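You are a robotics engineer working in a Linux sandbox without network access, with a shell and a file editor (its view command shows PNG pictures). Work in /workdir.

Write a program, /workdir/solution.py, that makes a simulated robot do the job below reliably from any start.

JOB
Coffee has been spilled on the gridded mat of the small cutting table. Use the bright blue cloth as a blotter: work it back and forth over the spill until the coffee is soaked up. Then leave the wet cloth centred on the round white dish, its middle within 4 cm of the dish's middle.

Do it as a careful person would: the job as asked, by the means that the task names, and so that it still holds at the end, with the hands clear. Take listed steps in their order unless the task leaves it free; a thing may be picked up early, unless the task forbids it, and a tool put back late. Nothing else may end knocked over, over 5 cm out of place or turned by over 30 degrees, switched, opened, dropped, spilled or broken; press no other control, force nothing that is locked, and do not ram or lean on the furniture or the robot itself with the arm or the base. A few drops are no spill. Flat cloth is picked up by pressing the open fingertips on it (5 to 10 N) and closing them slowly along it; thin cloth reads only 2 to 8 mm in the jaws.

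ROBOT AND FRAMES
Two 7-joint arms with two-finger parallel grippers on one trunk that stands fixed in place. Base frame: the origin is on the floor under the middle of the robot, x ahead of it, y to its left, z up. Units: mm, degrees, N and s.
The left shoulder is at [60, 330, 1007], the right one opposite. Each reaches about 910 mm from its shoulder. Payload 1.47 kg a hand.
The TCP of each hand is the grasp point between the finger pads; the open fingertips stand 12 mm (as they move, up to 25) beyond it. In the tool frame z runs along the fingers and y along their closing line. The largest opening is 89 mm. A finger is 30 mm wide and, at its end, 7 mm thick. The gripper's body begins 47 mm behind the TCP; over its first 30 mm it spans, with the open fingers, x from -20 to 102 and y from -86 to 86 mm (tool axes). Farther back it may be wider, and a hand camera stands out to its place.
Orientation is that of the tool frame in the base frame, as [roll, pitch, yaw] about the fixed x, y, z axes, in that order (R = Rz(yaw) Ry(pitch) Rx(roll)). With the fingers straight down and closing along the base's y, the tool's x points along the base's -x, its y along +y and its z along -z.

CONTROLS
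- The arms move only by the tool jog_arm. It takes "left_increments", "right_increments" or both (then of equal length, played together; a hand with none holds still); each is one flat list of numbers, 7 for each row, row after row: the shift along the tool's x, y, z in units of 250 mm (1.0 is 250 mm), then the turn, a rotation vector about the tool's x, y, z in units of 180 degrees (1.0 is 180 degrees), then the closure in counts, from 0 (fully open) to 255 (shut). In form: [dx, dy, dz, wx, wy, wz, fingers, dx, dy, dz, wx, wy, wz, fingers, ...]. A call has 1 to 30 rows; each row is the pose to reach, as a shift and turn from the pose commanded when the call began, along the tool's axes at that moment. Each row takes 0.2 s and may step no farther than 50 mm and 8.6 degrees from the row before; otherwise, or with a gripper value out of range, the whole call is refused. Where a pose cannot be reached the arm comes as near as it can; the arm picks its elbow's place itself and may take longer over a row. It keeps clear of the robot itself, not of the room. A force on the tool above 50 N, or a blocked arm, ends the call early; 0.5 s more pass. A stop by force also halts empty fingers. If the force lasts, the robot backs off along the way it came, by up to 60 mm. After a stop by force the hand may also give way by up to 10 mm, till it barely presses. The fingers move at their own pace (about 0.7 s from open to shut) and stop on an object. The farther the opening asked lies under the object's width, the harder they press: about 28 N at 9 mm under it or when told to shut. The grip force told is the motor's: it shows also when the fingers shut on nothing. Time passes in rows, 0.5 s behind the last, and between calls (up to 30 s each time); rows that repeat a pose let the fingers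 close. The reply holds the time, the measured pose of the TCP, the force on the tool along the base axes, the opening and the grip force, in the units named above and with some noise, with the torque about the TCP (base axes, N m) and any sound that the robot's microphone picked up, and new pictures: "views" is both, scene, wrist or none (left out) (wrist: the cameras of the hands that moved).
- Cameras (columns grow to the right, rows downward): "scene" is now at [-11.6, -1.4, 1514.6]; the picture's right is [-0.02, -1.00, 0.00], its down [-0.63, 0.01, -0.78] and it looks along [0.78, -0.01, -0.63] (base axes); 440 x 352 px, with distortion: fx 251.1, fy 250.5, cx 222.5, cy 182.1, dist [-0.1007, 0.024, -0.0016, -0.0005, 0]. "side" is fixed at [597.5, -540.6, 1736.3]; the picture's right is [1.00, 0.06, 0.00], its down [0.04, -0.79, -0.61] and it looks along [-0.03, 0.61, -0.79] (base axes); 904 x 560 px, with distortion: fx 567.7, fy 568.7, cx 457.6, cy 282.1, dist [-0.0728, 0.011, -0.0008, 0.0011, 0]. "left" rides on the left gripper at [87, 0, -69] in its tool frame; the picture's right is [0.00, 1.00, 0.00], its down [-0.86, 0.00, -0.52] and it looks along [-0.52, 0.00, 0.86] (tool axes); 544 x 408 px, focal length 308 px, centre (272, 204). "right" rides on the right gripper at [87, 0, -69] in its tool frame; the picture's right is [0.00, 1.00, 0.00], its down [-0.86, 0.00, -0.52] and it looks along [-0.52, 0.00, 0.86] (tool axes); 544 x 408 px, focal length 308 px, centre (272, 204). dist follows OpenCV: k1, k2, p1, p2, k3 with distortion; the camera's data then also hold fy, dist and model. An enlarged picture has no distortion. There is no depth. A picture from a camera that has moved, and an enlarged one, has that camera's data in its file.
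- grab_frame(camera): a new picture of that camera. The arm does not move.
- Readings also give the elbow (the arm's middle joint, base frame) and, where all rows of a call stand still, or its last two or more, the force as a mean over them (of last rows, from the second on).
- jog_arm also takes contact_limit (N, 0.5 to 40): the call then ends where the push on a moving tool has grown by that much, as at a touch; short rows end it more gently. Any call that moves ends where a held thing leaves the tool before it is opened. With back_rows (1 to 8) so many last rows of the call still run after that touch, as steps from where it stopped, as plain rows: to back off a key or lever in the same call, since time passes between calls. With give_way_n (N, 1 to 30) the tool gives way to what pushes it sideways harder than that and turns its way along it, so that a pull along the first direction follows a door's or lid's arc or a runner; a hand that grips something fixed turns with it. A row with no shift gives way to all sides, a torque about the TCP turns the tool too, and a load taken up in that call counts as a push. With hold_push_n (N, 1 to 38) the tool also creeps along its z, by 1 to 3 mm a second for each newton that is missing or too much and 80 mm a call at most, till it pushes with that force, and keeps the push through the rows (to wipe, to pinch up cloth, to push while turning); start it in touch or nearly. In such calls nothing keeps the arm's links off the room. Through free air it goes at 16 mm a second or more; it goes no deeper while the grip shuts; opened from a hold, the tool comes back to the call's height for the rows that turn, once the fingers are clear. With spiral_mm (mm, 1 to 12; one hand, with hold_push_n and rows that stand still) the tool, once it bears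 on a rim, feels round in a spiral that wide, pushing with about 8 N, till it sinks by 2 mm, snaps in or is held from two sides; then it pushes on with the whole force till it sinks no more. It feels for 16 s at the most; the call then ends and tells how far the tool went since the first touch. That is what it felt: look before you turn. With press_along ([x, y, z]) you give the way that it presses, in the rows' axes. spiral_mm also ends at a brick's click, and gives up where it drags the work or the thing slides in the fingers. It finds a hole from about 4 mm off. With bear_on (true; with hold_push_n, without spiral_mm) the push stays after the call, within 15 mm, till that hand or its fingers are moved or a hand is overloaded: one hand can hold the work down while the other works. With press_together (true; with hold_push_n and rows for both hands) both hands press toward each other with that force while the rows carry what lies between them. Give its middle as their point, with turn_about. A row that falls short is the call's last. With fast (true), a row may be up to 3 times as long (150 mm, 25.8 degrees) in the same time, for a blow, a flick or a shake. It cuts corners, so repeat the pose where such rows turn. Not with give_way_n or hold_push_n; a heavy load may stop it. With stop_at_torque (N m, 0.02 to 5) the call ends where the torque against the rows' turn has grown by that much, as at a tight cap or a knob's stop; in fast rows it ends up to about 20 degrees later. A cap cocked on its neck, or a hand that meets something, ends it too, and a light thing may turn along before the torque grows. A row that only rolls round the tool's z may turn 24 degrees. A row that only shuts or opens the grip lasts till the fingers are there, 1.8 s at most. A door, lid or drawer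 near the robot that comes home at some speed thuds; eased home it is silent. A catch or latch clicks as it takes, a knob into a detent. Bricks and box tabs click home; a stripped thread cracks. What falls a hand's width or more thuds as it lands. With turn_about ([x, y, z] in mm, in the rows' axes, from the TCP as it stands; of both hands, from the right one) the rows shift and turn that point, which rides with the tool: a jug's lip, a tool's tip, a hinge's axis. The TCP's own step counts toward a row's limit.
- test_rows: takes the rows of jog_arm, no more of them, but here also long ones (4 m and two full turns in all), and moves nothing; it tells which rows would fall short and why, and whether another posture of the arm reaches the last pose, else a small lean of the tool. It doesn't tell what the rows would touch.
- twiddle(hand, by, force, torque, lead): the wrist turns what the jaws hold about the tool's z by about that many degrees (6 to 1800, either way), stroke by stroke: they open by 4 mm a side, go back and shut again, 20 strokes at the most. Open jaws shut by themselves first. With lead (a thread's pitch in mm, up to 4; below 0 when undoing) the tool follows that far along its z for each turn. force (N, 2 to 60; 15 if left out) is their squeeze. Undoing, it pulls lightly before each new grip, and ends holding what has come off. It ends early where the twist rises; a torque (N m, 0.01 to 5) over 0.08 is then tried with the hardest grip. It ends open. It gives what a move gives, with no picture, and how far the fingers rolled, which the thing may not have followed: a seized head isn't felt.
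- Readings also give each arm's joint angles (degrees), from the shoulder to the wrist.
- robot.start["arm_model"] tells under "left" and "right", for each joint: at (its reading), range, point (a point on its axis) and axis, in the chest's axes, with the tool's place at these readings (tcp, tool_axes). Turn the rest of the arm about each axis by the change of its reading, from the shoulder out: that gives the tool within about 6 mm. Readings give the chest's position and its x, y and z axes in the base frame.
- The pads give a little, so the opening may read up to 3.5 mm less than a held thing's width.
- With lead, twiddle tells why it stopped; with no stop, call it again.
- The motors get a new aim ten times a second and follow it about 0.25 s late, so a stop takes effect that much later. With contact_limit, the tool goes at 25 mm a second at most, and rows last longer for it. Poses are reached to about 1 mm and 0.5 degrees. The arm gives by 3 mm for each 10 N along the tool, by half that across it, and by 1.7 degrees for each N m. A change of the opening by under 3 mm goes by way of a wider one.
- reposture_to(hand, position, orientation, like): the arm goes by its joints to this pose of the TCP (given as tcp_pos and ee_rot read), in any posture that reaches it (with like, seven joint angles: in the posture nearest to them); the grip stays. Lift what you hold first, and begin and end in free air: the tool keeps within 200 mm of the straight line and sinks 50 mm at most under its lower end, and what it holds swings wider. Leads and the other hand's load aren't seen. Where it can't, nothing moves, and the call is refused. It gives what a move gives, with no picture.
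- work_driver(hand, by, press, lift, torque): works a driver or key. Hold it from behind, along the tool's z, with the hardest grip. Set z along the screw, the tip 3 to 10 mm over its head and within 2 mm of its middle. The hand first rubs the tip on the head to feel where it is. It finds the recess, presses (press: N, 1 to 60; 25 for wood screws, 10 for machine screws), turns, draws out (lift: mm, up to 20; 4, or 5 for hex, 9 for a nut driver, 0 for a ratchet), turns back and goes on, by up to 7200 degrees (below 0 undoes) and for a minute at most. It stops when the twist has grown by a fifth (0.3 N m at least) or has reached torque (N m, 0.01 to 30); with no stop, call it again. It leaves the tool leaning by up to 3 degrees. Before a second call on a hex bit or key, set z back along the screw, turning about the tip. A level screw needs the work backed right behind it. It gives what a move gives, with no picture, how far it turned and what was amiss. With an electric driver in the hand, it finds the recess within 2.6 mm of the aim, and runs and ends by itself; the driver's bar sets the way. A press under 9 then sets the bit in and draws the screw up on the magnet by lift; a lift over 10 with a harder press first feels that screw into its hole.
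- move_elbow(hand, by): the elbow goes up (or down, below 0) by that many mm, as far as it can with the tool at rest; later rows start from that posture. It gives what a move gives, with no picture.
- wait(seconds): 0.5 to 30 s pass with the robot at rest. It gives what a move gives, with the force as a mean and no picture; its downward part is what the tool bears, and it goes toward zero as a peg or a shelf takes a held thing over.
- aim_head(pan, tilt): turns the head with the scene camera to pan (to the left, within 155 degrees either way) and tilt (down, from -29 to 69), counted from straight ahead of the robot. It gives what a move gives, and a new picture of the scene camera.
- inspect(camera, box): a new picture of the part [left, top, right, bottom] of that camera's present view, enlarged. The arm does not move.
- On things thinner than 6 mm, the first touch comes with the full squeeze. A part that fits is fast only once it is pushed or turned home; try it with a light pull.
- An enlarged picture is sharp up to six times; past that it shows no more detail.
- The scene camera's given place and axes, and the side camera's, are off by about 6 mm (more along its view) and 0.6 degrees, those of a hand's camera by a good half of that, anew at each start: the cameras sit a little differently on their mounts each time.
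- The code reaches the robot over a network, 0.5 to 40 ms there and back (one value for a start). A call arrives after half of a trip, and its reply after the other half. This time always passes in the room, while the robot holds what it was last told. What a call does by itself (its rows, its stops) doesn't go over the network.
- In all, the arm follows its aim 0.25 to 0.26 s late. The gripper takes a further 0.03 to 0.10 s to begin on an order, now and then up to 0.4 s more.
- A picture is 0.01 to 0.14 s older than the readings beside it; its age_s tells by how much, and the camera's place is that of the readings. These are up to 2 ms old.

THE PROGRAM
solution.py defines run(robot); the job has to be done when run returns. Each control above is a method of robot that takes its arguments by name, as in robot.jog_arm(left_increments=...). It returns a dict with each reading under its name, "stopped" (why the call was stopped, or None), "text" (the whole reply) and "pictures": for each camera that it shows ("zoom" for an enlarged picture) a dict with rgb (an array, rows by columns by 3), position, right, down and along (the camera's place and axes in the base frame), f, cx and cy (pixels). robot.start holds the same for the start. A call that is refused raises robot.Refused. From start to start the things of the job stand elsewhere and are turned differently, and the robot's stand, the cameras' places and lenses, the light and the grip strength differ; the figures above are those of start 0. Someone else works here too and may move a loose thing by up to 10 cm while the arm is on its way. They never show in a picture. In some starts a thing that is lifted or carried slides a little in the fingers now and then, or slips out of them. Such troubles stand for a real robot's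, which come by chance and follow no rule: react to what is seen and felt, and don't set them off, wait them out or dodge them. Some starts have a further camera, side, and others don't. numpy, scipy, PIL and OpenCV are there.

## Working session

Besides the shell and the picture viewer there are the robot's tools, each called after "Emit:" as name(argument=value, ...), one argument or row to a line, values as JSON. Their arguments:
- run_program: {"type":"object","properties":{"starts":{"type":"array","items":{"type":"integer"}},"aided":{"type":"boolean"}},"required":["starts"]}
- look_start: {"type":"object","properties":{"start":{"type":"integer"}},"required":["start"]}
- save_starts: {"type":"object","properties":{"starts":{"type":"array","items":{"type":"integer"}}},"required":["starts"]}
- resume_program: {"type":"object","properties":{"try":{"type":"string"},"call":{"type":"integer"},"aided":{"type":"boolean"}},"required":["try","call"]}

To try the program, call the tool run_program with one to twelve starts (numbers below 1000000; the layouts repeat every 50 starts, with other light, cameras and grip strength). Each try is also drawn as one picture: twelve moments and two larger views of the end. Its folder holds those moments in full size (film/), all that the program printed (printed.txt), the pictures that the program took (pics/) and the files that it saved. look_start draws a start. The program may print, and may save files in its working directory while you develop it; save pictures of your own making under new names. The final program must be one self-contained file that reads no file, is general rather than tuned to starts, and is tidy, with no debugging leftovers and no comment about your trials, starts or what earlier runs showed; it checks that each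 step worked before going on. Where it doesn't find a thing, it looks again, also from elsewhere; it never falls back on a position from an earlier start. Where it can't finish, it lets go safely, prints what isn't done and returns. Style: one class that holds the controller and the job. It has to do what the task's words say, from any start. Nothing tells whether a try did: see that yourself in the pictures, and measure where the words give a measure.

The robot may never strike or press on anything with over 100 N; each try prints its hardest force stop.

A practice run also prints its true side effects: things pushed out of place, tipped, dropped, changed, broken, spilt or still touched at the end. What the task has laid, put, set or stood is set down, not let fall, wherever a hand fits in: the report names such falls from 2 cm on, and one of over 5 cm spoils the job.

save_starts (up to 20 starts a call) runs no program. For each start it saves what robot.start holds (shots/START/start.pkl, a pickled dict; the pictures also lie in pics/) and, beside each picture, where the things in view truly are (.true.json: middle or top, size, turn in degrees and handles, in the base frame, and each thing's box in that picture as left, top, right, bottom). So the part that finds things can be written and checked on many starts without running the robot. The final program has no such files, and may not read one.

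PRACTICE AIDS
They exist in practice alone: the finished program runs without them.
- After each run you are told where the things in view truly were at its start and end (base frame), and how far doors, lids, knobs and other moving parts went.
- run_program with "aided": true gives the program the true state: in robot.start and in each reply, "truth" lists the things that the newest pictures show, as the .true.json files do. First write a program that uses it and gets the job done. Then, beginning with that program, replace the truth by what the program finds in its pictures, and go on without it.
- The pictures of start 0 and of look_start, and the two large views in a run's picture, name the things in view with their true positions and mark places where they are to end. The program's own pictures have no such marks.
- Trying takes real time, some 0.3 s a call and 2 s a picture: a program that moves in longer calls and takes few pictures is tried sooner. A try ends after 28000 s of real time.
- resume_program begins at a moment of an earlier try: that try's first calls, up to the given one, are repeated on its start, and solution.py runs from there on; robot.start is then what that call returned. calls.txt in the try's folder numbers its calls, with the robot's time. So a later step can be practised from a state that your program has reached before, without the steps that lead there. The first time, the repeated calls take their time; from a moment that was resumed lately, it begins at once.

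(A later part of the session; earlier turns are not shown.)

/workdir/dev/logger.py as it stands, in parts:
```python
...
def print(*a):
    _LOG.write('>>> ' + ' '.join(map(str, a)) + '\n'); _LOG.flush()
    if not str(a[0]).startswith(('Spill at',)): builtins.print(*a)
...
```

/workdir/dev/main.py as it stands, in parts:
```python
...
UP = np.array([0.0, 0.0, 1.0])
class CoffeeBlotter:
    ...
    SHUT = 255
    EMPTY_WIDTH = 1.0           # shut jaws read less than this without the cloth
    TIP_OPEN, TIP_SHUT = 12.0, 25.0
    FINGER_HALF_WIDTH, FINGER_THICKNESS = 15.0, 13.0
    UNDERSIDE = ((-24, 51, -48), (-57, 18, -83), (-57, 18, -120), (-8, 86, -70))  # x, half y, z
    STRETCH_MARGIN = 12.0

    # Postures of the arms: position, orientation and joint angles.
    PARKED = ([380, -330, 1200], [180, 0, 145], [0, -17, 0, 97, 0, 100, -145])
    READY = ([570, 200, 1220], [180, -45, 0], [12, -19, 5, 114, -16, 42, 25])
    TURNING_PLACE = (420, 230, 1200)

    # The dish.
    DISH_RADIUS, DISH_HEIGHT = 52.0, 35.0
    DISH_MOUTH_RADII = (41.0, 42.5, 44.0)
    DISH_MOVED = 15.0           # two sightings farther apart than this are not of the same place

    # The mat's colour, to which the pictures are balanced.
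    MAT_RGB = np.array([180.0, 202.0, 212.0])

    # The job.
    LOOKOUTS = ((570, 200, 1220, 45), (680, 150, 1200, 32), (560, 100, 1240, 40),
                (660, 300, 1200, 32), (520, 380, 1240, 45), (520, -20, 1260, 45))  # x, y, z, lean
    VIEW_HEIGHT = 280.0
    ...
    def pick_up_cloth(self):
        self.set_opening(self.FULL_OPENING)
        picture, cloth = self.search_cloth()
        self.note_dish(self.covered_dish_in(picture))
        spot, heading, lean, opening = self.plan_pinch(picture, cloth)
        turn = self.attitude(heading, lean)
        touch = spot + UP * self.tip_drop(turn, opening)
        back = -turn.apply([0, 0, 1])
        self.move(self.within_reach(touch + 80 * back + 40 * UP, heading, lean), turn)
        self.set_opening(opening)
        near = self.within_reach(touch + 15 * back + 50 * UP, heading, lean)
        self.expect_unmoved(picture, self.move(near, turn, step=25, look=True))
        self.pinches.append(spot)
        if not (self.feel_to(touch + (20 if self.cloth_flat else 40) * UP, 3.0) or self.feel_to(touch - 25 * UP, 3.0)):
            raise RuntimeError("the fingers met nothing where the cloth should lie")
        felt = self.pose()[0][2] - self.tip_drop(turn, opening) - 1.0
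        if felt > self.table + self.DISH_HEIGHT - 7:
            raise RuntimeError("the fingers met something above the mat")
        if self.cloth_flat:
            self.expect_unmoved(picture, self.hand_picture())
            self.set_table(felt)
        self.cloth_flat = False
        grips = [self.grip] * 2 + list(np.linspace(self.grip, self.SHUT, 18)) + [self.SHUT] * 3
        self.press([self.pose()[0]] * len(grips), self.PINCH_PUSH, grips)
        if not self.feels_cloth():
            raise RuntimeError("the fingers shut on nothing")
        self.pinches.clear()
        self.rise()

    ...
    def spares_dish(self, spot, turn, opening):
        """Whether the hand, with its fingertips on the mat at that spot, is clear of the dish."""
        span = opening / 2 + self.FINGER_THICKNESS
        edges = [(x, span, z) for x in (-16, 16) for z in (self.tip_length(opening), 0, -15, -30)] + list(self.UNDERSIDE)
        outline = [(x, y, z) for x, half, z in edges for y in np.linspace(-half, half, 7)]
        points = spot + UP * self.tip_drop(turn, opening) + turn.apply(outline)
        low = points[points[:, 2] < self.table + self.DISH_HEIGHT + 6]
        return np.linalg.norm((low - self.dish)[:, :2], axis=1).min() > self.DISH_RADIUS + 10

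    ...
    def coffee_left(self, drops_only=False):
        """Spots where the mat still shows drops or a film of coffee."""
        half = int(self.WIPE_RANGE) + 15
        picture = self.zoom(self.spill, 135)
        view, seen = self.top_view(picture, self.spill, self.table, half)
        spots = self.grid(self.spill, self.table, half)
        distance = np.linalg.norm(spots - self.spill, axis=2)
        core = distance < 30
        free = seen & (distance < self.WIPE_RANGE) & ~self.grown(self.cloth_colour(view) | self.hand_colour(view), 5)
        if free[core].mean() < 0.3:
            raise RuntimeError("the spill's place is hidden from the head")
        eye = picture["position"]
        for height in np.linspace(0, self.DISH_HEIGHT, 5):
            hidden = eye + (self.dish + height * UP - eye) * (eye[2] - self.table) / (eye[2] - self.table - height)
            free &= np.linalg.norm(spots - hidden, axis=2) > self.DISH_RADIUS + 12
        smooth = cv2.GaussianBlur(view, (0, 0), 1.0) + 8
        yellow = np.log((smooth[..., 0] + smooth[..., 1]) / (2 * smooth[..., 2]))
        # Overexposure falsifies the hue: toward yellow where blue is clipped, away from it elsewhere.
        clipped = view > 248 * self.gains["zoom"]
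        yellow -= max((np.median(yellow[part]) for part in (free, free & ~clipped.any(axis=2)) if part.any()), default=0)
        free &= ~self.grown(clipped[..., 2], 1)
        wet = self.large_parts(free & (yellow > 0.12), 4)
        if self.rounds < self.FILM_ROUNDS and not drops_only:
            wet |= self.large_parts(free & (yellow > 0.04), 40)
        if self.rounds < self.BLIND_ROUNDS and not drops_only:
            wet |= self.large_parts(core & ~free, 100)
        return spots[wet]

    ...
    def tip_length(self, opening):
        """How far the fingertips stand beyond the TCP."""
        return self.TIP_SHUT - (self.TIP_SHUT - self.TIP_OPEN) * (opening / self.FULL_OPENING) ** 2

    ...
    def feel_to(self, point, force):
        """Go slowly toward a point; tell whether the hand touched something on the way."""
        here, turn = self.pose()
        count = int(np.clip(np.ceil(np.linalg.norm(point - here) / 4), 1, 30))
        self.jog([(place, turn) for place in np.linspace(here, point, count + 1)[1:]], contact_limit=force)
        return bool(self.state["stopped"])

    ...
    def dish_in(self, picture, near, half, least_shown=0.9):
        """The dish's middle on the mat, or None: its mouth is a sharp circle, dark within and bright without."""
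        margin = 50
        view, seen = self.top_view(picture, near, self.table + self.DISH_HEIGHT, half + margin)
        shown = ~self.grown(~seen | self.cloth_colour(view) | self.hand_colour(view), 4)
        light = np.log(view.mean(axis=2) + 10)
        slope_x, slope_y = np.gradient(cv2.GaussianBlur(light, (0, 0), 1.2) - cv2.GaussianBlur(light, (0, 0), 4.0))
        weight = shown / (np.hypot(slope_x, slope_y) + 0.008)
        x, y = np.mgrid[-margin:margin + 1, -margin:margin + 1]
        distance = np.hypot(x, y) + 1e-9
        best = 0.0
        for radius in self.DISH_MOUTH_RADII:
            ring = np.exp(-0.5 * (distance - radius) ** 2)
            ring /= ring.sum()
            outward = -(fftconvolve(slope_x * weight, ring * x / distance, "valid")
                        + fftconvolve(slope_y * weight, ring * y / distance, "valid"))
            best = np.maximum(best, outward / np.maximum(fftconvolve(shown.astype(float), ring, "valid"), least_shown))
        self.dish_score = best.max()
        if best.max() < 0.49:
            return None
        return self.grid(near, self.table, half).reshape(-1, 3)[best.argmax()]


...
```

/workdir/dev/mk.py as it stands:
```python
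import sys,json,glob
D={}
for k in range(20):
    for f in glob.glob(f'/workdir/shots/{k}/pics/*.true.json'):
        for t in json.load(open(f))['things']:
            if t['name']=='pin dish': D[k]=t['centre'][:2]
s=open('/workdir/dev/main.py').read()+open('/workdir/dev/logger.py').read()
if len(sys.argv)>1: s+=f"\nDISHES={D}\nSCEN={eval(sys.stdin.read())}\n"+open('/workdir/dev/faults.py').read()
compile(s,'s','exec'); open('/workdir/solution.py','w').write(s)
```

```bash
cd /workdir; for d in runs/031_*; do echo $d; grep -m2 '   right' $d/log.txt; python3 - $d <<'E'
import re,sys
L=[l for l in open(sys.argv[1]+'/log.txt') if 'Fxy' in l]
f=lambda k,l: float(re.search(k+r'=(-?[\d.]+)',l).group(1))
print('max FR',max(f('FR',l) for l in L),'max Fxy free',max(f('Fxy',l) for l in L if 'press' not in l and 'feel' not in l),'max Fxy',max(f('Fxy',l) for l in L),'max Fz',max(f('Fz',l) for l in L))
E
done; head -40 runs/031_start1006/log.txt | cut -c1-150
```

```text
runs/031_start1004
   right [380.5, -330.7, 1199.6] [4.7, -24.6, -3.2, 101.8, -1.4, 102.5, -143.4] [-13.7, -338.9, 1294.1]
   right [380.3, -329.9, 1199.9] [4.8, -24.5, -3.1, 101.8, -1.5, 102.6, -143.3] [-13.7, -338.9, 1294.1]
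max FR 2.0 max Fxy free 1.0 max Fxy 2.0 max Fz 7.2
runs/031_start1005
   right [379.8, -330.8, 1200.7] [4.5, -24.3, -3.1, 101.4, -1.3, 102.9, -143.6] [-9.7, -337.5, 1296.4]
   right [379.7, -330.0, 1200.0] [4.6, -24.4, -3.0, 101.6, -1.4, 102.8, -143.6] [-14.1, -337.3, 1295.7]
max FR 2.0 max Fxy free 2.0 max Fxy 3.0 max Fz 6.2
runs/031_start1006
   right [379.9, -330.2, 1200.0] [4.7, -24.5, -3.1, 101.7, -1.3, 102.7, -143.5] [-10.7, -342.4, 1296.6]
   right [380.0, -330.0, 1200.0] [4.8, -24.5, -3.2, 101.7, -1.3, 102.7, -143.5] [-10.7, -342.4, 1296.6]
max FR 2.0 max Fxy free 1.0 max Fxy 2.0 max Fz 8.1
runs/031_start1014
   right [380.3, -329.2, 1199.7] [4.9, -24.2, -3.2, 101.5, -1.3, 102.8, -143.5] [-10.3, -339.3, 1296.8]
   right [380.2, -329.0, 1200.2] [4.9, -24.3, -3.2, 101.4, -1.3, 102.9, -143.4] [-10.3, -339.3, 1296.8]
max FR 2.0 max Fxy free 1.0 max Fxy 2.0 max Fz 7.5
runs/031_start1414
   right [379.5, -330.8, 1200.7] [4.3, -24.7, -2.9, 101.8, -1.3, 102.6, -143.6] [-16.3, -337.6, 1293.4]
   right [379.7, -330.1, 1200.2] [4.4, -24.4, -2.9, 101.5, -1.2, 102.8, -143.5] [-10.6, -337.9, 1296.2]
max FR 2.0 max Fxy free 1.0 max Fxy 2.0 max Fz 7.7
runs/031_start514
   right [379.8, -329.9, 1199.8] [4.6, -24.3, -3.1, 101.5, -1.3, 102.9, -143.8] [-11.5, -341.3, 1298.4]
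   right [379.7, -330.2, 1199.8] [4.6, -24.4, -3.2, 101.6, -1.2, 102.9, -143.3] [-11.5, -341.3, 1298.4]
max FR 2.0 max Fxy free 1.0 max Fxy 2.0 max Fz 7.0
>>> scenario 6 {'nodish': (0, 10), 'nopuddle': (0, 7)}
1 [2] reposture<take_posture<survey<survey p=[360, 155, 1209] lean=-0 Fz=-0.2 Fxy=0 FR=1 w=88.8 gf=0.1 blue=[825, 160, 903] pin =[630, 249, 919]  
   right [379.9, -330.2, 1200.0] [4.7, -24.5, -3.1, 101.7, -1.3, 102.7, -143.5] [-10.7, -342.4, 1296.6]
2 [6] reposture<take_posture<survey<survey p=[570, 200, 1220] lean=45 Fz=0.0 Fxy=0 FR=1 w=88.8 gf=0.0 blue=[825, 160, 903] pin =[630, 249, 919]  
   right [380.0, -330.0, 1200.0] [4.8, -24.5, -3.2, 101.7, -1.3, 102.7, -143.5] [-10.7, -342.4, 1296.6]
3 [7] move<survey<survey p=[570, 200, 1220] lean=45 Fz=-0.1 Fxy=1 FR=1 w=88.8 gf=0.0 blue=[825, 160, 903] pin =[630, 249, 919]  
4 [9] move<survey<survey p=[678, 149, 1202] lean=32 Fz=0.3 Fxy=0 FR=0 w=88.8 gf=0.0 blue=[825, 160, 903] pin =[630, 249, 919]  
5 [12] move<survey<survey p=[563, 101, 1237] lean=40 Fz=-0.5 Fxy=0 FR=1 w=88.8 gf=0.1 blue=[825, 160, 903] pin =[630, 249, 919]  
6 [14] move<survey<survey p=[658, 299, 1201] lean=32 Fz=-0.2 Fxy=0 FR=0 w=88.8 gf=0.0 blue=[825, 160, 903] pin =[630, 249, 919]  
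7 [16] move<survey<survey p=[520, 380, 1240] lean=45 Fz=0.1 Fxy=0 FR=1 w=88.8 gf=0.2 blue=[825, 160, 903] pin =[630, 249, 919]  
8 [20] move<survey<survey p=[520, -19, 1261] lean=45 Fz=0.9 Fxy=1 FR=0 w=88.8 gf=0.2 blue=[825, 160, 903] pin =[630, 249, 919]  
>>> Trying again: no spill is to be seen
9 [21] reposture<take_posture<survey<survey p=[520, -19, 1261] lean=45 Fz=-0.1 Fxy=1 FR=1 w=88.8 gf=0.0 blue=[825, 160, 903] pin =[630, 249, 919]  
   right [380.0, -330.1, 1200.0] [4.8, -24.5, -3.2, 101.7, -1.3, 102.7, -143.5] [-10.7, -342.4, 1296.6]
10 [23] reposture<take_posture<survey<survey p=[569, 200, 1220] lean=45 Fz=0.2 Fxy=1 FR=0 w=88.8 gf=0.0 blue=[825, 160, 903] pin =[630, 249, 919]  
   right [380.1, -329.8, 1200.0] [4.8, -24.5, -3.2, 101.6, -1.3, 102.7, -143.5] [-10.7, -342.4, 1296.6]
11 [24] move<survey<survey p=[570, 200, 1220] lean=45 Fz=0.7 Fxy=1 FR=1 w=88.8 gf=0.1 blue=[825, 160, 903] pin =[630, 249, 919]  
12 [26] move<survey<survey p=[679, 151, 1199] lean=32 Fz=-0.7 Fxy=1 FR=1 w=88.8 gf=0.0 blue=[825, 160, 903] pin =[630, 249, 919]  
13 [28] move<survey<survey p=[560, 98, 1241] lean=40 Fz=-0.8 Fxy=1 FR=2 w=88.8 gf=0.1 blue=[825, 160, 903] pin =[630, 249, 919]  
14 [29] aim_head_at_spill<survey<survey p=[560, 99, 1241] lean=40 Fz=-0.4 Fxy=1 FR=0 w=88.8 gf=0.1 blue=[825, 160, 903] pin =[630, 249, 919]  
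15 inspect zoom<aim_head_at_spill<survey<survey blue=[825, 160, 903] pin =[630, 249, 919]
16 [36] move<look_down<search_dish<survey<survey p=[513, 138, 1180] lean=30 Fz=-0.6 Fxy=1 FR=1 w=88.8 gf=0.0 blue=[825, 160, 903] pin =[630, 249, 919]
17 [37] move<look_down<search_dish<survey<survey p=[512, 138, 1178] lean=30 Fz=0.0 Fxy=0 FR=1 w=88.8 gf=0.1 blue=[825, 160, 903] pin =[630, 249, 919] 
18 [39] move<look_down<search_dish<survey<survey p=[709, 127, 1177] lean=30 Fz=1.1 Fxy=1 FR=1 w=88.8 gf=0.1 blue=[825, 160, 903] pin =[630, 249, 919] 
19 [42] move<look_down<search_dish<survey<survey p=[624, 288, 1179] lean=30 Fz=-0.1 Fxy=1 FR=1 w=88.8 gf=0.0 blue=[825, 160, 903] pin =[630, 249, 919]
20 [45] move<look_down<search_dish<survey<survey p=[640, -65, 1180] lean=30 Fz=-0.1 Fxy=1 FR=1 w=88.8 gf=0.0 blue=[825, 160, 903] pin =[630, 249, 919]
21 [49] move<look_down<search_dish<survey<survey p=[447, 288, 1178] lean=30 Fz=-1.0 Fxy=1 FR=1 w=88.8 gf=0.0 blue=[825, 160, 903] pin =[630, 249, 919]
22 [53] move<look_down<search_dish<survey<survey p=[471, -52, 1177] lean=30 Fz=0.2 Fxy=1 FR=1 w=88.8 gf=0.1 blue=[825, 160, 903] pin =[630, 249, 919] 
23 [56] move<look_down<search_dish<survey<survey p=[756, 144, 1180] lean=43 Fz=0.1 Fxy=0 FR=1 w=88.8 gf=0.0 blue=[825, 160, 903] pin =[630, 249, 919] 
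>>> Trying again: the dish is not to be seen
24 [57] reposture<take_posture<survey<survey p=[756, 144, 1180] lean=43 Fz=-0.3 Fxy=0 FR=2 w=88.8 gf=0.1 blue=[825, 160, 903] pin =[630, 249, 919]  
   right [380.0, -330.2, 1200.0] [7.0, -24.5, -4.7, 101.6, -1.9, 102.7, -142.8] [-13.1, -343.0, 1294.0]
25 [59] reposture<take_posture<survey<survey p=[570, 200, 1220] lean=45 Fz=0.5 Fxy=1 FR=1 w=88.8 gf=0.1 blue=[825, 160, 903] pin =[630, 249, 919]  
   right [379.9, -330.1, 1199.9] [6.9, -24.5, -4.6, 101.7, -1.9, 102.7, -142.8] [-13.1, -343.0, 1294.0]
26 [60] move<survey<survey p=[570, 200, 1219] lean=45 Fz=0.5 Fxy=0 FR=1 w=88.8 gf=0.1 blue=[825, 160, 903] pin =[630, 249, 919]  
27 [61] move<survey<survey p=[680, 149, 1201] lean=32 Fz=0.8 Fxy=1 FR=0 w=88.8 gf=0.1 blue=[825, 160, 903] pin =[630, 249, 919]  
28 [62] aim_head_at_spill<survey<survey p=[680, 150, 1201] lean=32 Fz=0.2 Fxy=1 FR=1 w=88.8 gf=0.1 blue=[825, 160, 903] pin =[630, 249, 919]  
29 inspect zoom<aim_head_at_spill<survey<survey blue=[825, 160, 903] pin =[630, 249, 919]
30 [70] move<look_down<search_dish<survey<survey p=[513, 138, 1182] lean=30 Fz=-0.9 Fxy=0 FR=1 w=88.8 gf=0.0 blue=[825, 160, 903] pin =[630, 249, 919]
>>> Spill at [604.  99. 902.], dish at [631. 244. 902.].
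```

View /workdir/runs/031_start1006/film.png

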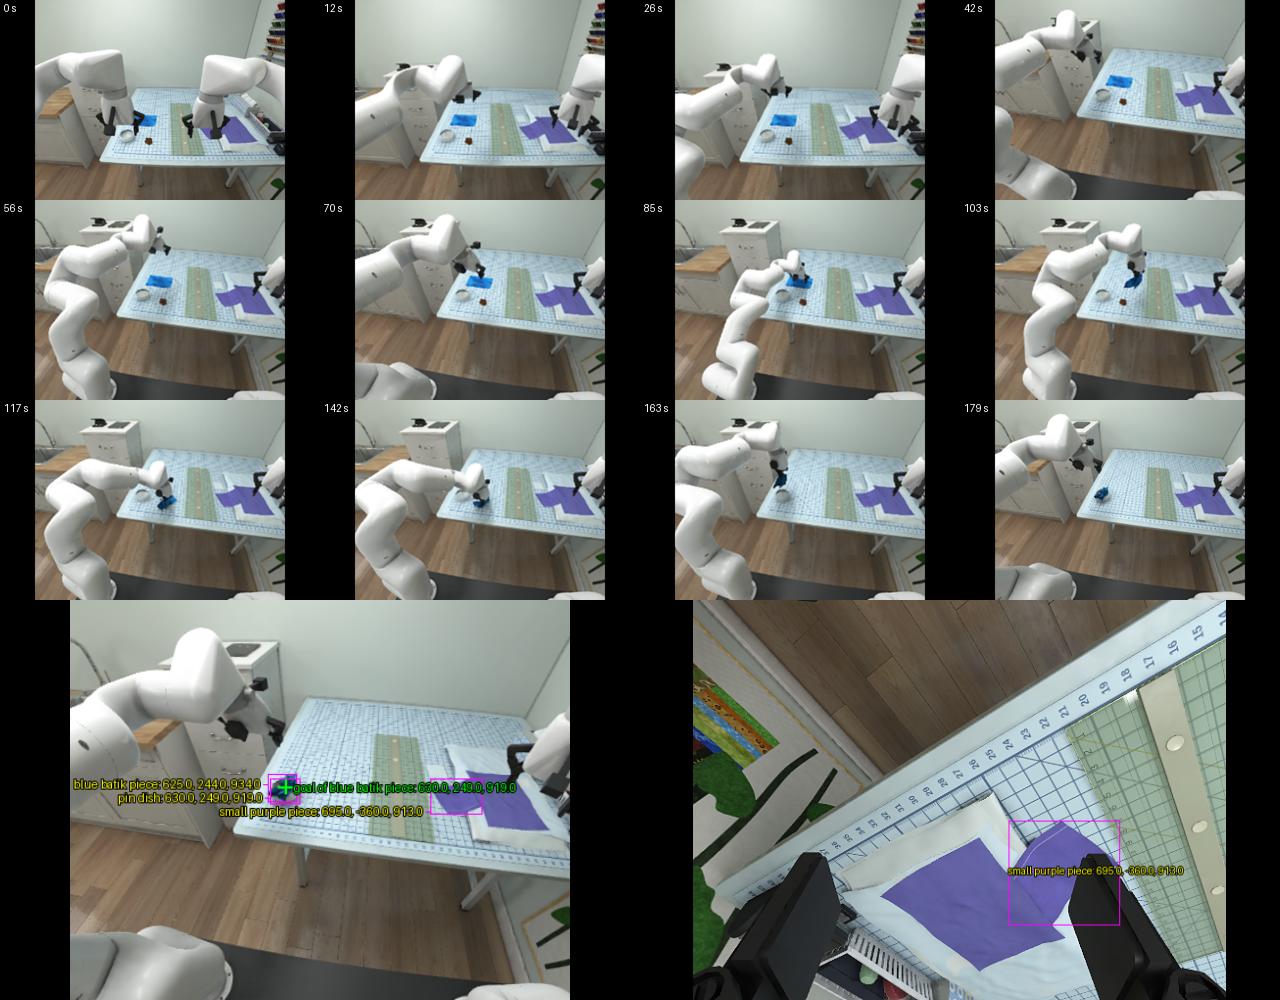

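```bash
cd /workdir; cat > dev/ends.py <<'E'
import sys,glob,cv2,numpy as np
T=[]
for d in sys.argv[1:]:
    row=[]
    for cam in ('left','zoom'):
        f=sorted(glob.glob(f'{d}/pics/*_{cam}.png'))[-1]
        im=cv2.imread(f); im=cv2.resize(im,(int(im.shape[1]*300/im.shape[0]),300),interpolation=cv2.INTER_AREA)
        im=np.pad(im,((0,0),(0,max(0,400-im.shape[1])),(0,0)))[:,:400]
        cv2.putText(im,d.split('/')[-1]+' '+f.split('/')[-1],(3,14),0,0.5,(0,0,255),1); row.append(im)
    T.append(np.hstack(row))
if len(T)%2: T.append(T[0]*0)
cv2.imwrite('v.png',np.vstack([np.hstack(T[i:i+2]) for i in range(0,len(T),2)]))
E
python3 dev/ends.py runs/020_start503 runs/020_start513 runs/020_start512 runs/031_start1414 runs/031_start1014 runs/031_start1004; grep -h '>>>' runs/020_start503/log.txt runs/020_start513/log.txt runs/020_start512/log.txt
```

```text
>>> scenario 3 {'movedish': (-10, -72)}
>>> Spill at [650. 150. 905.], dish at [663. 291. 905.].
>>> (dish moved)
>>> After round 1 of wiping, 2900 mm2 of the mat are wet.
>>> After round 2 of wiping, 1244 mm2 of the mat are wet.
>>> After round 3 of wiping, 0 mm2 of the mat are wet.
>>> The cloth's middle lies 9 mm from the dish's.
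>>> Done: the coffee is soaked up and the cloth lies centred on the dish.
>>> scenario 13 {'movedish': (-15, -85)}
>>> Spill at [647. 149. 904.], dish at [595. 280. 904.].
>>> (dish moved)
>>> After round 1 of wiping, 2492 mm2 of the mat are wet.
>>> After round 2 of wiping, 1529 mm2 of the mat are wet.
>>> After round 3 of wiping, 0 mm2 of the mat are wet.
>>> The cloth's middle lies 10 mm from the dish's.
>>> Done: the coffee is soaked up and the cloth lies centred on the dish.
>>> scenario 12 {'movedish': (-40, -55)}
>>> Spill at [652. 147. 902.], dish at [746. 258. 902.].
>>> (dish moved)
>>> After round 1 of wiping, 779 mm2 of the mat are wet.
>>> After round 2 of wiping, 356 mm2 of the mat are wet.
>>> After round 3 of wiping, 0 mm2 of the mat are wet.
>>> The cloth's middle lies 11 mm from the dish's.
>>> Done: the coffee is soaked up and the cloth lies centred on the dish.
```

View /workdir/v.png

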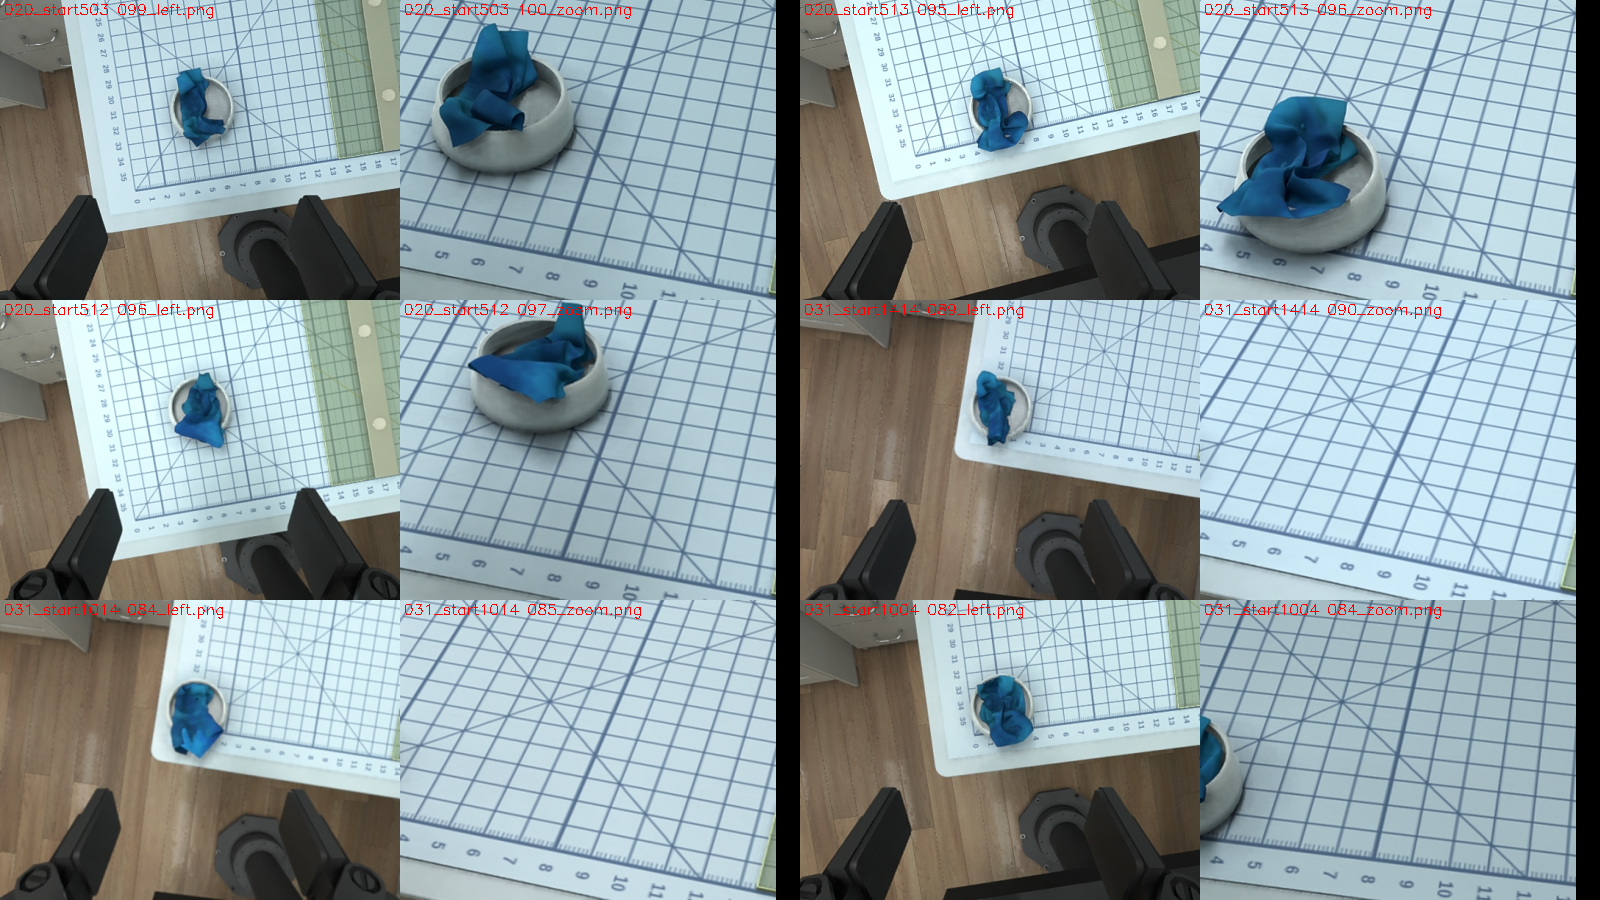

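```bash
cd /workdir; cp dev/main.py dev/main_score.py; python3 - <<'E'
s=open('dev/main.py').read()
def rep(a,b):
    global s
    assert s.count(a)==1,(a,s.count(a))
    s=s.replace(a,b)
rep("        self.dish_score = best.max()\n        if best.max() < 0.49:\n","        if best.max() < self.DISH_MATCH:\n")
rep("    DISH_MOVED = 15.0 ","    DISH_MATCH = 0.49           # how well a circle has to match the mouth's edge, from 0 to 1\n    DISH_MOVED = 15.0 ")
rep("PARKED = ([380, -330, 1200], [180, 0, 145], [0, -17, 0, 97, 0, 100, -145])","PARKED = ([380, -330, 1200], [180, 0, 145], [0, -24, 0, 102, 0, 103, -145])")
rep("""        if not (self.feel_to(touch + (20 if self.cloth_flat else 40) * UP, 3.0) or self.feel_to(touch - 25 * UP, 3.0)):
""","""        just_above = touch + (20 if self.cloth_flat else 40) * UP
        if not (self.feel_to(just_above, 3.0) or self.feel_to(touch - 25 * UP, 3.0)):
""")
rep("""        edges = [(x, span, z) for x in (-16, 16) for z in (self.tip_length(opening), 0, -15, -30)] + list(self.UNDERSIDE)
        outline = [(x, y, z) for x, half, z in edges for y in np.linspace(-half, half, 7)]
""","""        fingers = [(x, span, z) for x in (-16, 16) for z in (self.tip_length(opening), 0, -15, -30)]
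        outline = [(x, y, z) for x, half, z in (*fingers, *self.UNDERSIDE) for y in np.linspace(-half, half, 7)]
""")
rep("""        yellow -= max((np.median(yellow[part]) for part in (free, free & ~clipped.any(axis=2)) if part.any()), default=0)
""","""        samples = (free, free & ~clipped.any(axis=2))
        yellow -= max((np.median(yellow[sample]) for sample in samples if sample.any()), default=0)
""")
open('dev/main.py','w').write(s)
E
awk 'length>120{print FILENAME": "FNR": "length}' dev/main.py; python3 -m pyflakes dev/main.py 2>&1 | head; python3 - <<'E'
import re
s=open('/workdir/dev/main.py').read()
for n in set(re.findall(r'def (\w+)',s))|set(re.findall(r'\b([A-Z][A-Z_]{2,})\b',s))|set(re.findall(r'self\.(\w+)',s)):
    if len(re.findall(r'\b'+n+r'\b',s))<2: print('once:',n)
E
sed -n 1,70p dev/main.py; python3 dev/mk.py
```

```text
python3.13: No module named pyflakes
once: CC_STAT_AREA
once: BORDER_REPLICATE
once: run
once: INTER_LINEAR
once: MORPH_ELLIPSE
once: __init__
once: RETR_LIST
once: CHAIN_APPROX_SIMPLE
"""Blot up the coffee with the blue cloth, then leave the cloth centred on the white dish.

The left hand does the work, turned so that its camera is on the side away from
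the robot. Lengths are in mm, angles in degrees, places in the base frame.
"""
import cv2
import numpy as np
from scipy.signal import fftconvolve
from scipy.spatial.transform import Rotation

UP = np.array([0.0, 0.0, 1.0])


class CoffeeBlotter:
    # The hand.
    FULL_OPENING = 89.0
    NARROW_OPENING = 36.0       # fits inside the dish
    SHUT = 255
    EMPTY_WIDTH = 1.0           # shut jaws read less than this without the cloth
    TIP_OPEN, TIP_SHUT = 12.0, 25.0
    FINGER_HALF_WIDTH, FINGER_THICKNESS = 15.0, 13.0
    UNDERSIDE = ((-24, 51, -48), (-57, 18, -83), (-57, 18, -120), (-8, 86, -70))  # x, half y, z
    STRETCH_MARGIN = 12.0

    # Postures of the arms: position, orientation and joint angles.
    PARKED = ([380, -330, 1200], [180, 0, 145], [0, -24, 0, 102, 0, 103, -145])
    READY = ([570, 200, 1220], [180, -45, 0], [12, -19, 5, 114, -16, 42, 25])
    TURNING_PLACE = (420, 230, 1200)

    # The dish.
    DISH_RADIUS, DISH_HEIGHT = 52.0, 35.0
    DISH_MOUTH_RADII = (41.0, 42.5, 44.0)
    DISH_MATCH = 0.49           # how well a circle has to match the mouth's edge, from 0 to 1
    DISH_MOVED = 15.0           # two sightings farther apart than this are not of the same place

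    # The mat's colour, to which the pictures are balanced.
    MAT_RGB = np.array([180.0, 202.0, 212.0])

    # The job.
    LOOKOUTS = ((570, 200, 1220, 45), (680, 150, 1200, 32), (560, 100, 1240, 40),
                (660, 300, 1200, 32), (520, 380, 1240, 45), (520, -20, 1260, 45))  # x, y, z, lean
    VIEW_HEIGHT = 280.0
    CARRY_HEIGHT = 190.0
    PINCH_PUSH, WIPE_PUSH = 7.0, 3.0
    WIPE_RANGE = 115.0          # how far from the spill's middle coffee is looked for
    BLIND_ROUNDS = 3            # what cannot be made out of the spill's place is wiped this often
    FILM_ROUNDS = 5             # a faint tint that outlasts this many rounds is not coffee
    FEW_DROPS = 200             # mm2 of coffee that are not worth taking the cloth up again for
    OFF_MIDDLE = (24.0, 26.0, 30.0, 36.0)  # how far off the cloth may end, at each attempt to set it down
    LONG_HANG = 85.0            # a cloth whose middle hangs lower than this is held by its edge
    MAX_ROUNDS, MAX_REGRIPS, MAX_ALARMS, MAX_SETBACKS = 9, 3, 4, 12

    def __init__(self, robot):
        self.robot = robot
        self.state = robot.start
        self.grip = 0
        self.read_arm_model()
        self.table = None           # height of the mat
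        self.spill = None           # middle of the spill
        self.coffee = None          # spots that still need wiping
        self.cloth = None           # where the cloth was last known to be
        self.dish = None            # middle of the dish, on the mat
        self.head_picture = None
        self.head_shift = np.zeros(3)
        self.gains = {"left": np.ones(3, np.float32), "zoom": np.ones(3, np.float32)}
        self.rounds = self.regrips = self.placings = self.alarms = 0
        self.pinches = []           # spots where the cloth could not be pinched
        self.cloth_flat = True
        self.cloth_on_dish = False
```

Emit:
run_program(
  starts=[3000,3001,3002,3003,3004,3005,3006,3007,3008,3009,3010,3011],
)

```text
start 3000: the program ran to its end; ended at 107 s after 58 calls; force stops 0; side effects: none; picture: runs/032_start3000/film.png
truly, at the start (base frame, mm): blue batik piece middle [875.0, 210.0, 903.0]; pin dish middle [674.0, 324.0, 919.0], turned -131.0 degrees
truly, at the end (base frame, mm): blue batik piece middle [665.0, 331.0, 932.0]; pin dish middle [674.0, 324.0, 919.0], turned -131.0 degrees
After round 1 of wiping, 2421 mm2 of the mat are wet.
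After round 2 of wiping, 0 mm2 of the mat are wet.
The cloth's middle lies 12 mm from the dish's.
Done: the coffee is soaked up and the cloth lies centred on the dish.

start 3001: the program ran to its end; ended at 115 s after 58 calls; force stops 0; side effects: none; picture: runs/032_start3001/film.png
truly, at the start (base frame, mm): blue batik piece middle [875.0, 210.0, 903.0]; pin dish middle [731.0, 289.0, 919.0], turned -126.0 degrees
truly, at the end (base frame, mm): blue batik piece middle [725.0, 292.0, 932.0]; pin dish middle [731.0, 289.0, 919.0], turned -126.0 degrees
After round 1 of wiping, 1811 mm2 of the mat are wet.
After round 2 of wiping, 0 mm2 of the mat are wet.
The cloth's middle lies 10 mm from the dish's.
Done: the coffee is soaked up and the cloth lies centred on the dish.

start 3002: the program ran to its end; ended at 110 s after 56 calls; force stops 0; side effects: none; picture: runs/032_start3002/film.png
truly, at the start (base frame, mm): blue batik piece middle [925.0, 160.0, 903.0]; pin dish middle [772.0, 306.0, 919.0], turned 17.0 degrees
truly, at the end (base frame, mm): blue batik piece middle [791.0, 305.0, 930.0]; pin dish middle [772.0, 306.0, 919.0], turned 17.0 degrees
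After round 1 of wiping, 1802 mm2 of the mat are wet.
After round 2 of wiping, 0 mm2 of the mat are wet.
The cloth's middle lies 14 mm from the dish's.
Done: the coffee is soaked up and the cloth lies centred on the dish.

start 3003: the program ran to its end; ended at 117 s after 58 calls; force stops 0; side effects: none; picture: runs/032_start3003/film.png
truly, at the start (base frame, mm): blue batik piece middle [875.0, 210.0, 903.0]; pin dish middle [662.0, 288.0, 919.0], turned -155.0 degrees
truly, at the end (base frame, mm): blue batik piece middle [653.0, 285.0, 933.0]; pin dish middle [662.0, 288.0, 919.0], turned -155.0 degrees
After round 1 of wiping, 2840 mm2 of the mat are wet.
After round 2 of wiping, 0 mm2 of the mat are wet.
The cloth's middle lies 11 mm from the dish's.
Done: the coffee is soaked up and the cloth lies centred on the dish.

start 3004: the program ran to its end; ended at 111 s after 56 calls; force stops 0; side effects: none; picture: runs/032_start3004/film.png
truly, at the start (base frame, mm): blue batik piece middle [875.0, 160.0, 903.0]; pin dish middle [585.0, 247.0, 919.0], turned 166.0 degrees
truly, at the end (base frame, mm): blue batik piece middle [577.0, 254.0, 933.0]; pin dish middle [585.0, 247.0, 919.0], turned 166.0 degrees
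After round 1 of wiping, 1001 mm2 of the mat are wet.
After round 2 of wiping, 0 mm2 of the mat are wet.
The cloth's middle lies 15 mm from the dish's.
Done: the coffee is soaked up and the cloth lies centred on the dish.

start 3005: the program ran to its end; ended at 142 s after 69 calls; force stops 0; side effects: none; picture: runs/032_start3005/film.png
truly, at the start (base frame, mm): blue batik piece middle [825.0, 210.0, 903.0]; pin dish middle [658.0, 363.0, 919.0], turned 141.0 degrees; small purple piece middle [695.0, -310.0, 913.0]
truly, at the end (base frame, mm): blue batik piece middle [657.0, 362.0, 933.0]; pin dish middle [658.0, 363.0, 919.0], turned 141.0 degrees; small purple piece middle [695.0, -310.0, 913.0]; large purple piece middle [694.0, -457.0, 927.0]
After round 1 of wiping, 1245 mm2 of the mat are wet.
After round 2 of wiping, 49 mm2 of the mat are wet.
After round 3 of wiping, 0 mm2 of the mat are wet.
The cloth's middle lies 5 mm from the dish's.
Done: the coffee is soaked up and the cloth lies centred on the dish.

start 3006: the program ran to its end; ended at 118 s after 56 calls; force stops 0; side effects: none; picture: runs/032_start3006/film.png
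truly, at the start (base frame, mm): blue batik piece middle [825.0, 160.0, 903.0]; pin dish middle [630.0, 249.0, 919.0], turned -129.0 degrees
truly, at the end (base frame, mm): blue batik piece middle [625.0, 250.0, 935.0]; pin dish middle [630.0, 249.0, 919.0], turned -129.0 degrees; small purple piece middle [695.0, -360.0, 913.0]
After round 1 of wiping, 1139 mm2 of the mat are wet.
After round 2 of wiping, 0 mm2 of the mat are wet.
The cloth's middle lies 3 mm from the dish's.
Done: the coffee is soaked up and the cloth lies centred on the dish.

start 3007: the program ran to its end; ended at 112 s after 58 calls; force stops 0; side effects: none; picture: runs/032_start3007/film.png
truly, at the start (base frame, mm): blue batik piece middle [875.0, 260.0, 903.0]; pin dish middle [663.0, 359.0, 919.0], turned 147.0 degrees
truly, at the end (base frame, mm): blue batik piece middle [663.0, 354.0, 929.0]; pin dish middle [663.0, 359.0, 919.0], turned 147.0 degrees
After round 1 of wiping, 2757 mm2 of the mat are wet.
After round 2 of wiping, 0 mm2 of the mat are wet.
The cloth's middle lies 4 mm from the dish's.
Done: the coffee is soaked up and the cloth lies centred on the dish.

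start 3008: the program ran to its end; ended at 112 s after 56 calls; force stops 0; side effects: none; picture: runs/032_start3008/film.png
truly, at the start (base frame, mm): blue batik piece middle [875.0, 210.0, 903.0]; pin dish middle [686.0, 360.0, 919.0], turned -34.0 degrees
truly, at the end (base frame, mm): blue batik piece middle [681.0, 371.0, 931.0]; pin dish middle [686.0, 360.0, 919.0], turned -34.0 degrees
After round 1 of wiping, 1500 mm2 of the mat are wet.
After round 2 of wiping, 0 mm2 of the mat are wet.
The cloth's middle lies 15 mm from the dish's.
Done: the coffee is soaked up and the cloth lies centred on the dish.

start 3009: the program ran to its end; ended at 113 s after 58 calls; force stops 0; side effects: none; picture: runs/032_start3009/film.png
truly, at the start (base frame, mm): blue batik piece middle [925.0, 160.0, 903.0]; pin dish middle [758.0, 306.0, 919.0], turned 75.0 degrees
truly, at the end (base frame, mm): blue batik piece middle [767.0, 310.0, 933.0]; pin dish middle [758.0, 306.0, 919.0], turned 75.0 degrees
After round 1 of wiping, 1752 mm2 of the mat are wet.
After round 2 of wiping, 0 mm2 of the mat are wet.
The cloth's middle lies 16 mm from the dish's.
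Done: the coffee is soaked up and the cloth lies centred on the dish.

start 3010: the program ran to its end; ended at 119 s after 59 calls; force stops 0; side effects: none; picture: runs/032_start3010/film.png
truly, at the start (base frame, mm): blue batik piece middle [875.0, 210.0, 903.0]; pin dish middle [576.0, 328.0, 919.0], turned -157.0 degrees
truly, at the end (base frame, mm): blue batik piece middle [572.0, 325.0, 932.0]; pin dish middle [576.0, 328.0, 919.0], turned -157.0 degrees
After round 1 of wiping, 128 mm2 of the mat are wet.
After round 2 of wiping, 0 mm2 of the mat are wet.
The cloth's middle lies 5 mm from the dish's.
Done: the coffee is soaked up and the cloth lies centred on the dish.

start 3011: the program ran to its end; ended at 151 s after 71 calls; force stops 0; side effects: none; picture: runs/032_start3011/film.png
truly, at the start (base frame, mm): blue batik piece middle [875.0, 210.0, 903.0]; pin dish middle [672.0, 338.0, 919.0], turned 74.0 degrees
truly, at the end (base frame, mm): blue batik piece middle [664.0, 344.0, 930.0]; pin dish middle [672.0, 338.0, 919.0], turned 74.0 degrees
After round 1 of wiping, 2277 mm2 of the mat are wet.
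After round 2 of wiping, 309 mm2 of the mat are wet.
After round 3 of wiping, 0 mm2 of the mat are wet.
The cloth's middle lies 16 mm from the dish's.
Done: the coffee is soaked up and the cloth lies centred on the dish.
```

```bash
cd /workdir; cat > dev/ends.py <<'E'
import sys,glob,cv2,numpy as np
T=[]
for d in sys.argv[1:]:
    row=[]
    for cam in ('left','zoom'):
        f=sorted(glob.glob(f'{d}/pics/*_{cam}.png'))[-1]
        im=cv2.imread(f); im=cv2.resize(im,(320,240),interpolation=cv2.INTER_AREA)
        cv2.putText(im,d.split('/')[-1]+' '+cam,(3,14),0,0.5,(0,0,255),1); row.append(im)
    T.append(np.hstack(row))
while len(T)%3: T.append(T[0]*0)
cv2.imwrite('v.png',np.vstack([np.hstack(T[i:i+3]) for i in range(0,len(T),3)]))
E
python3 dev/ends.py runs/032_*
```

```text
(no output)
```

View /workdir/v.png

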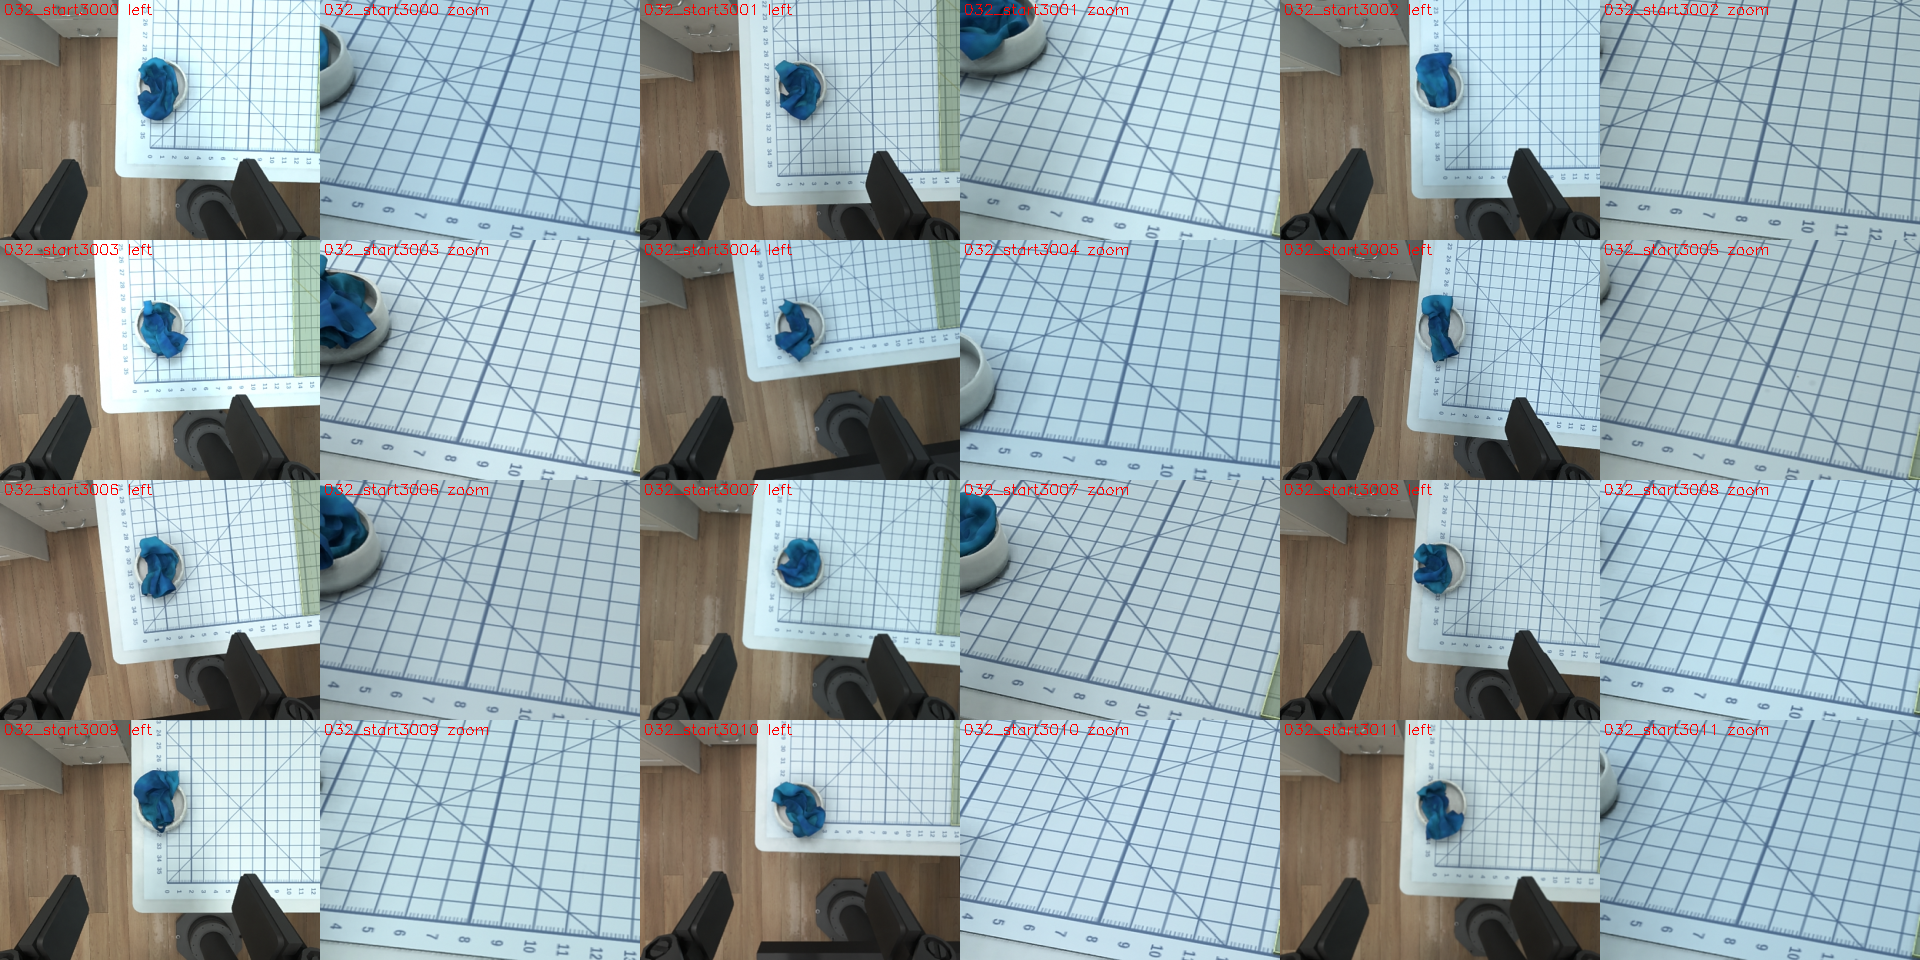

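```bash
cd /workdir; cp dev/main.py solution.py; grep -nE "open\(|pickle|truth|imwrite|import " solution.py; md5sum solution.py
```

```text
6:import cv2
7:import numpy as np
8:from scipy.signal import fftconvolve
9:from scipy.spatial.transform import Rotation
6572d4153ea352e5bc3b6727fef0166b  solution.py
```

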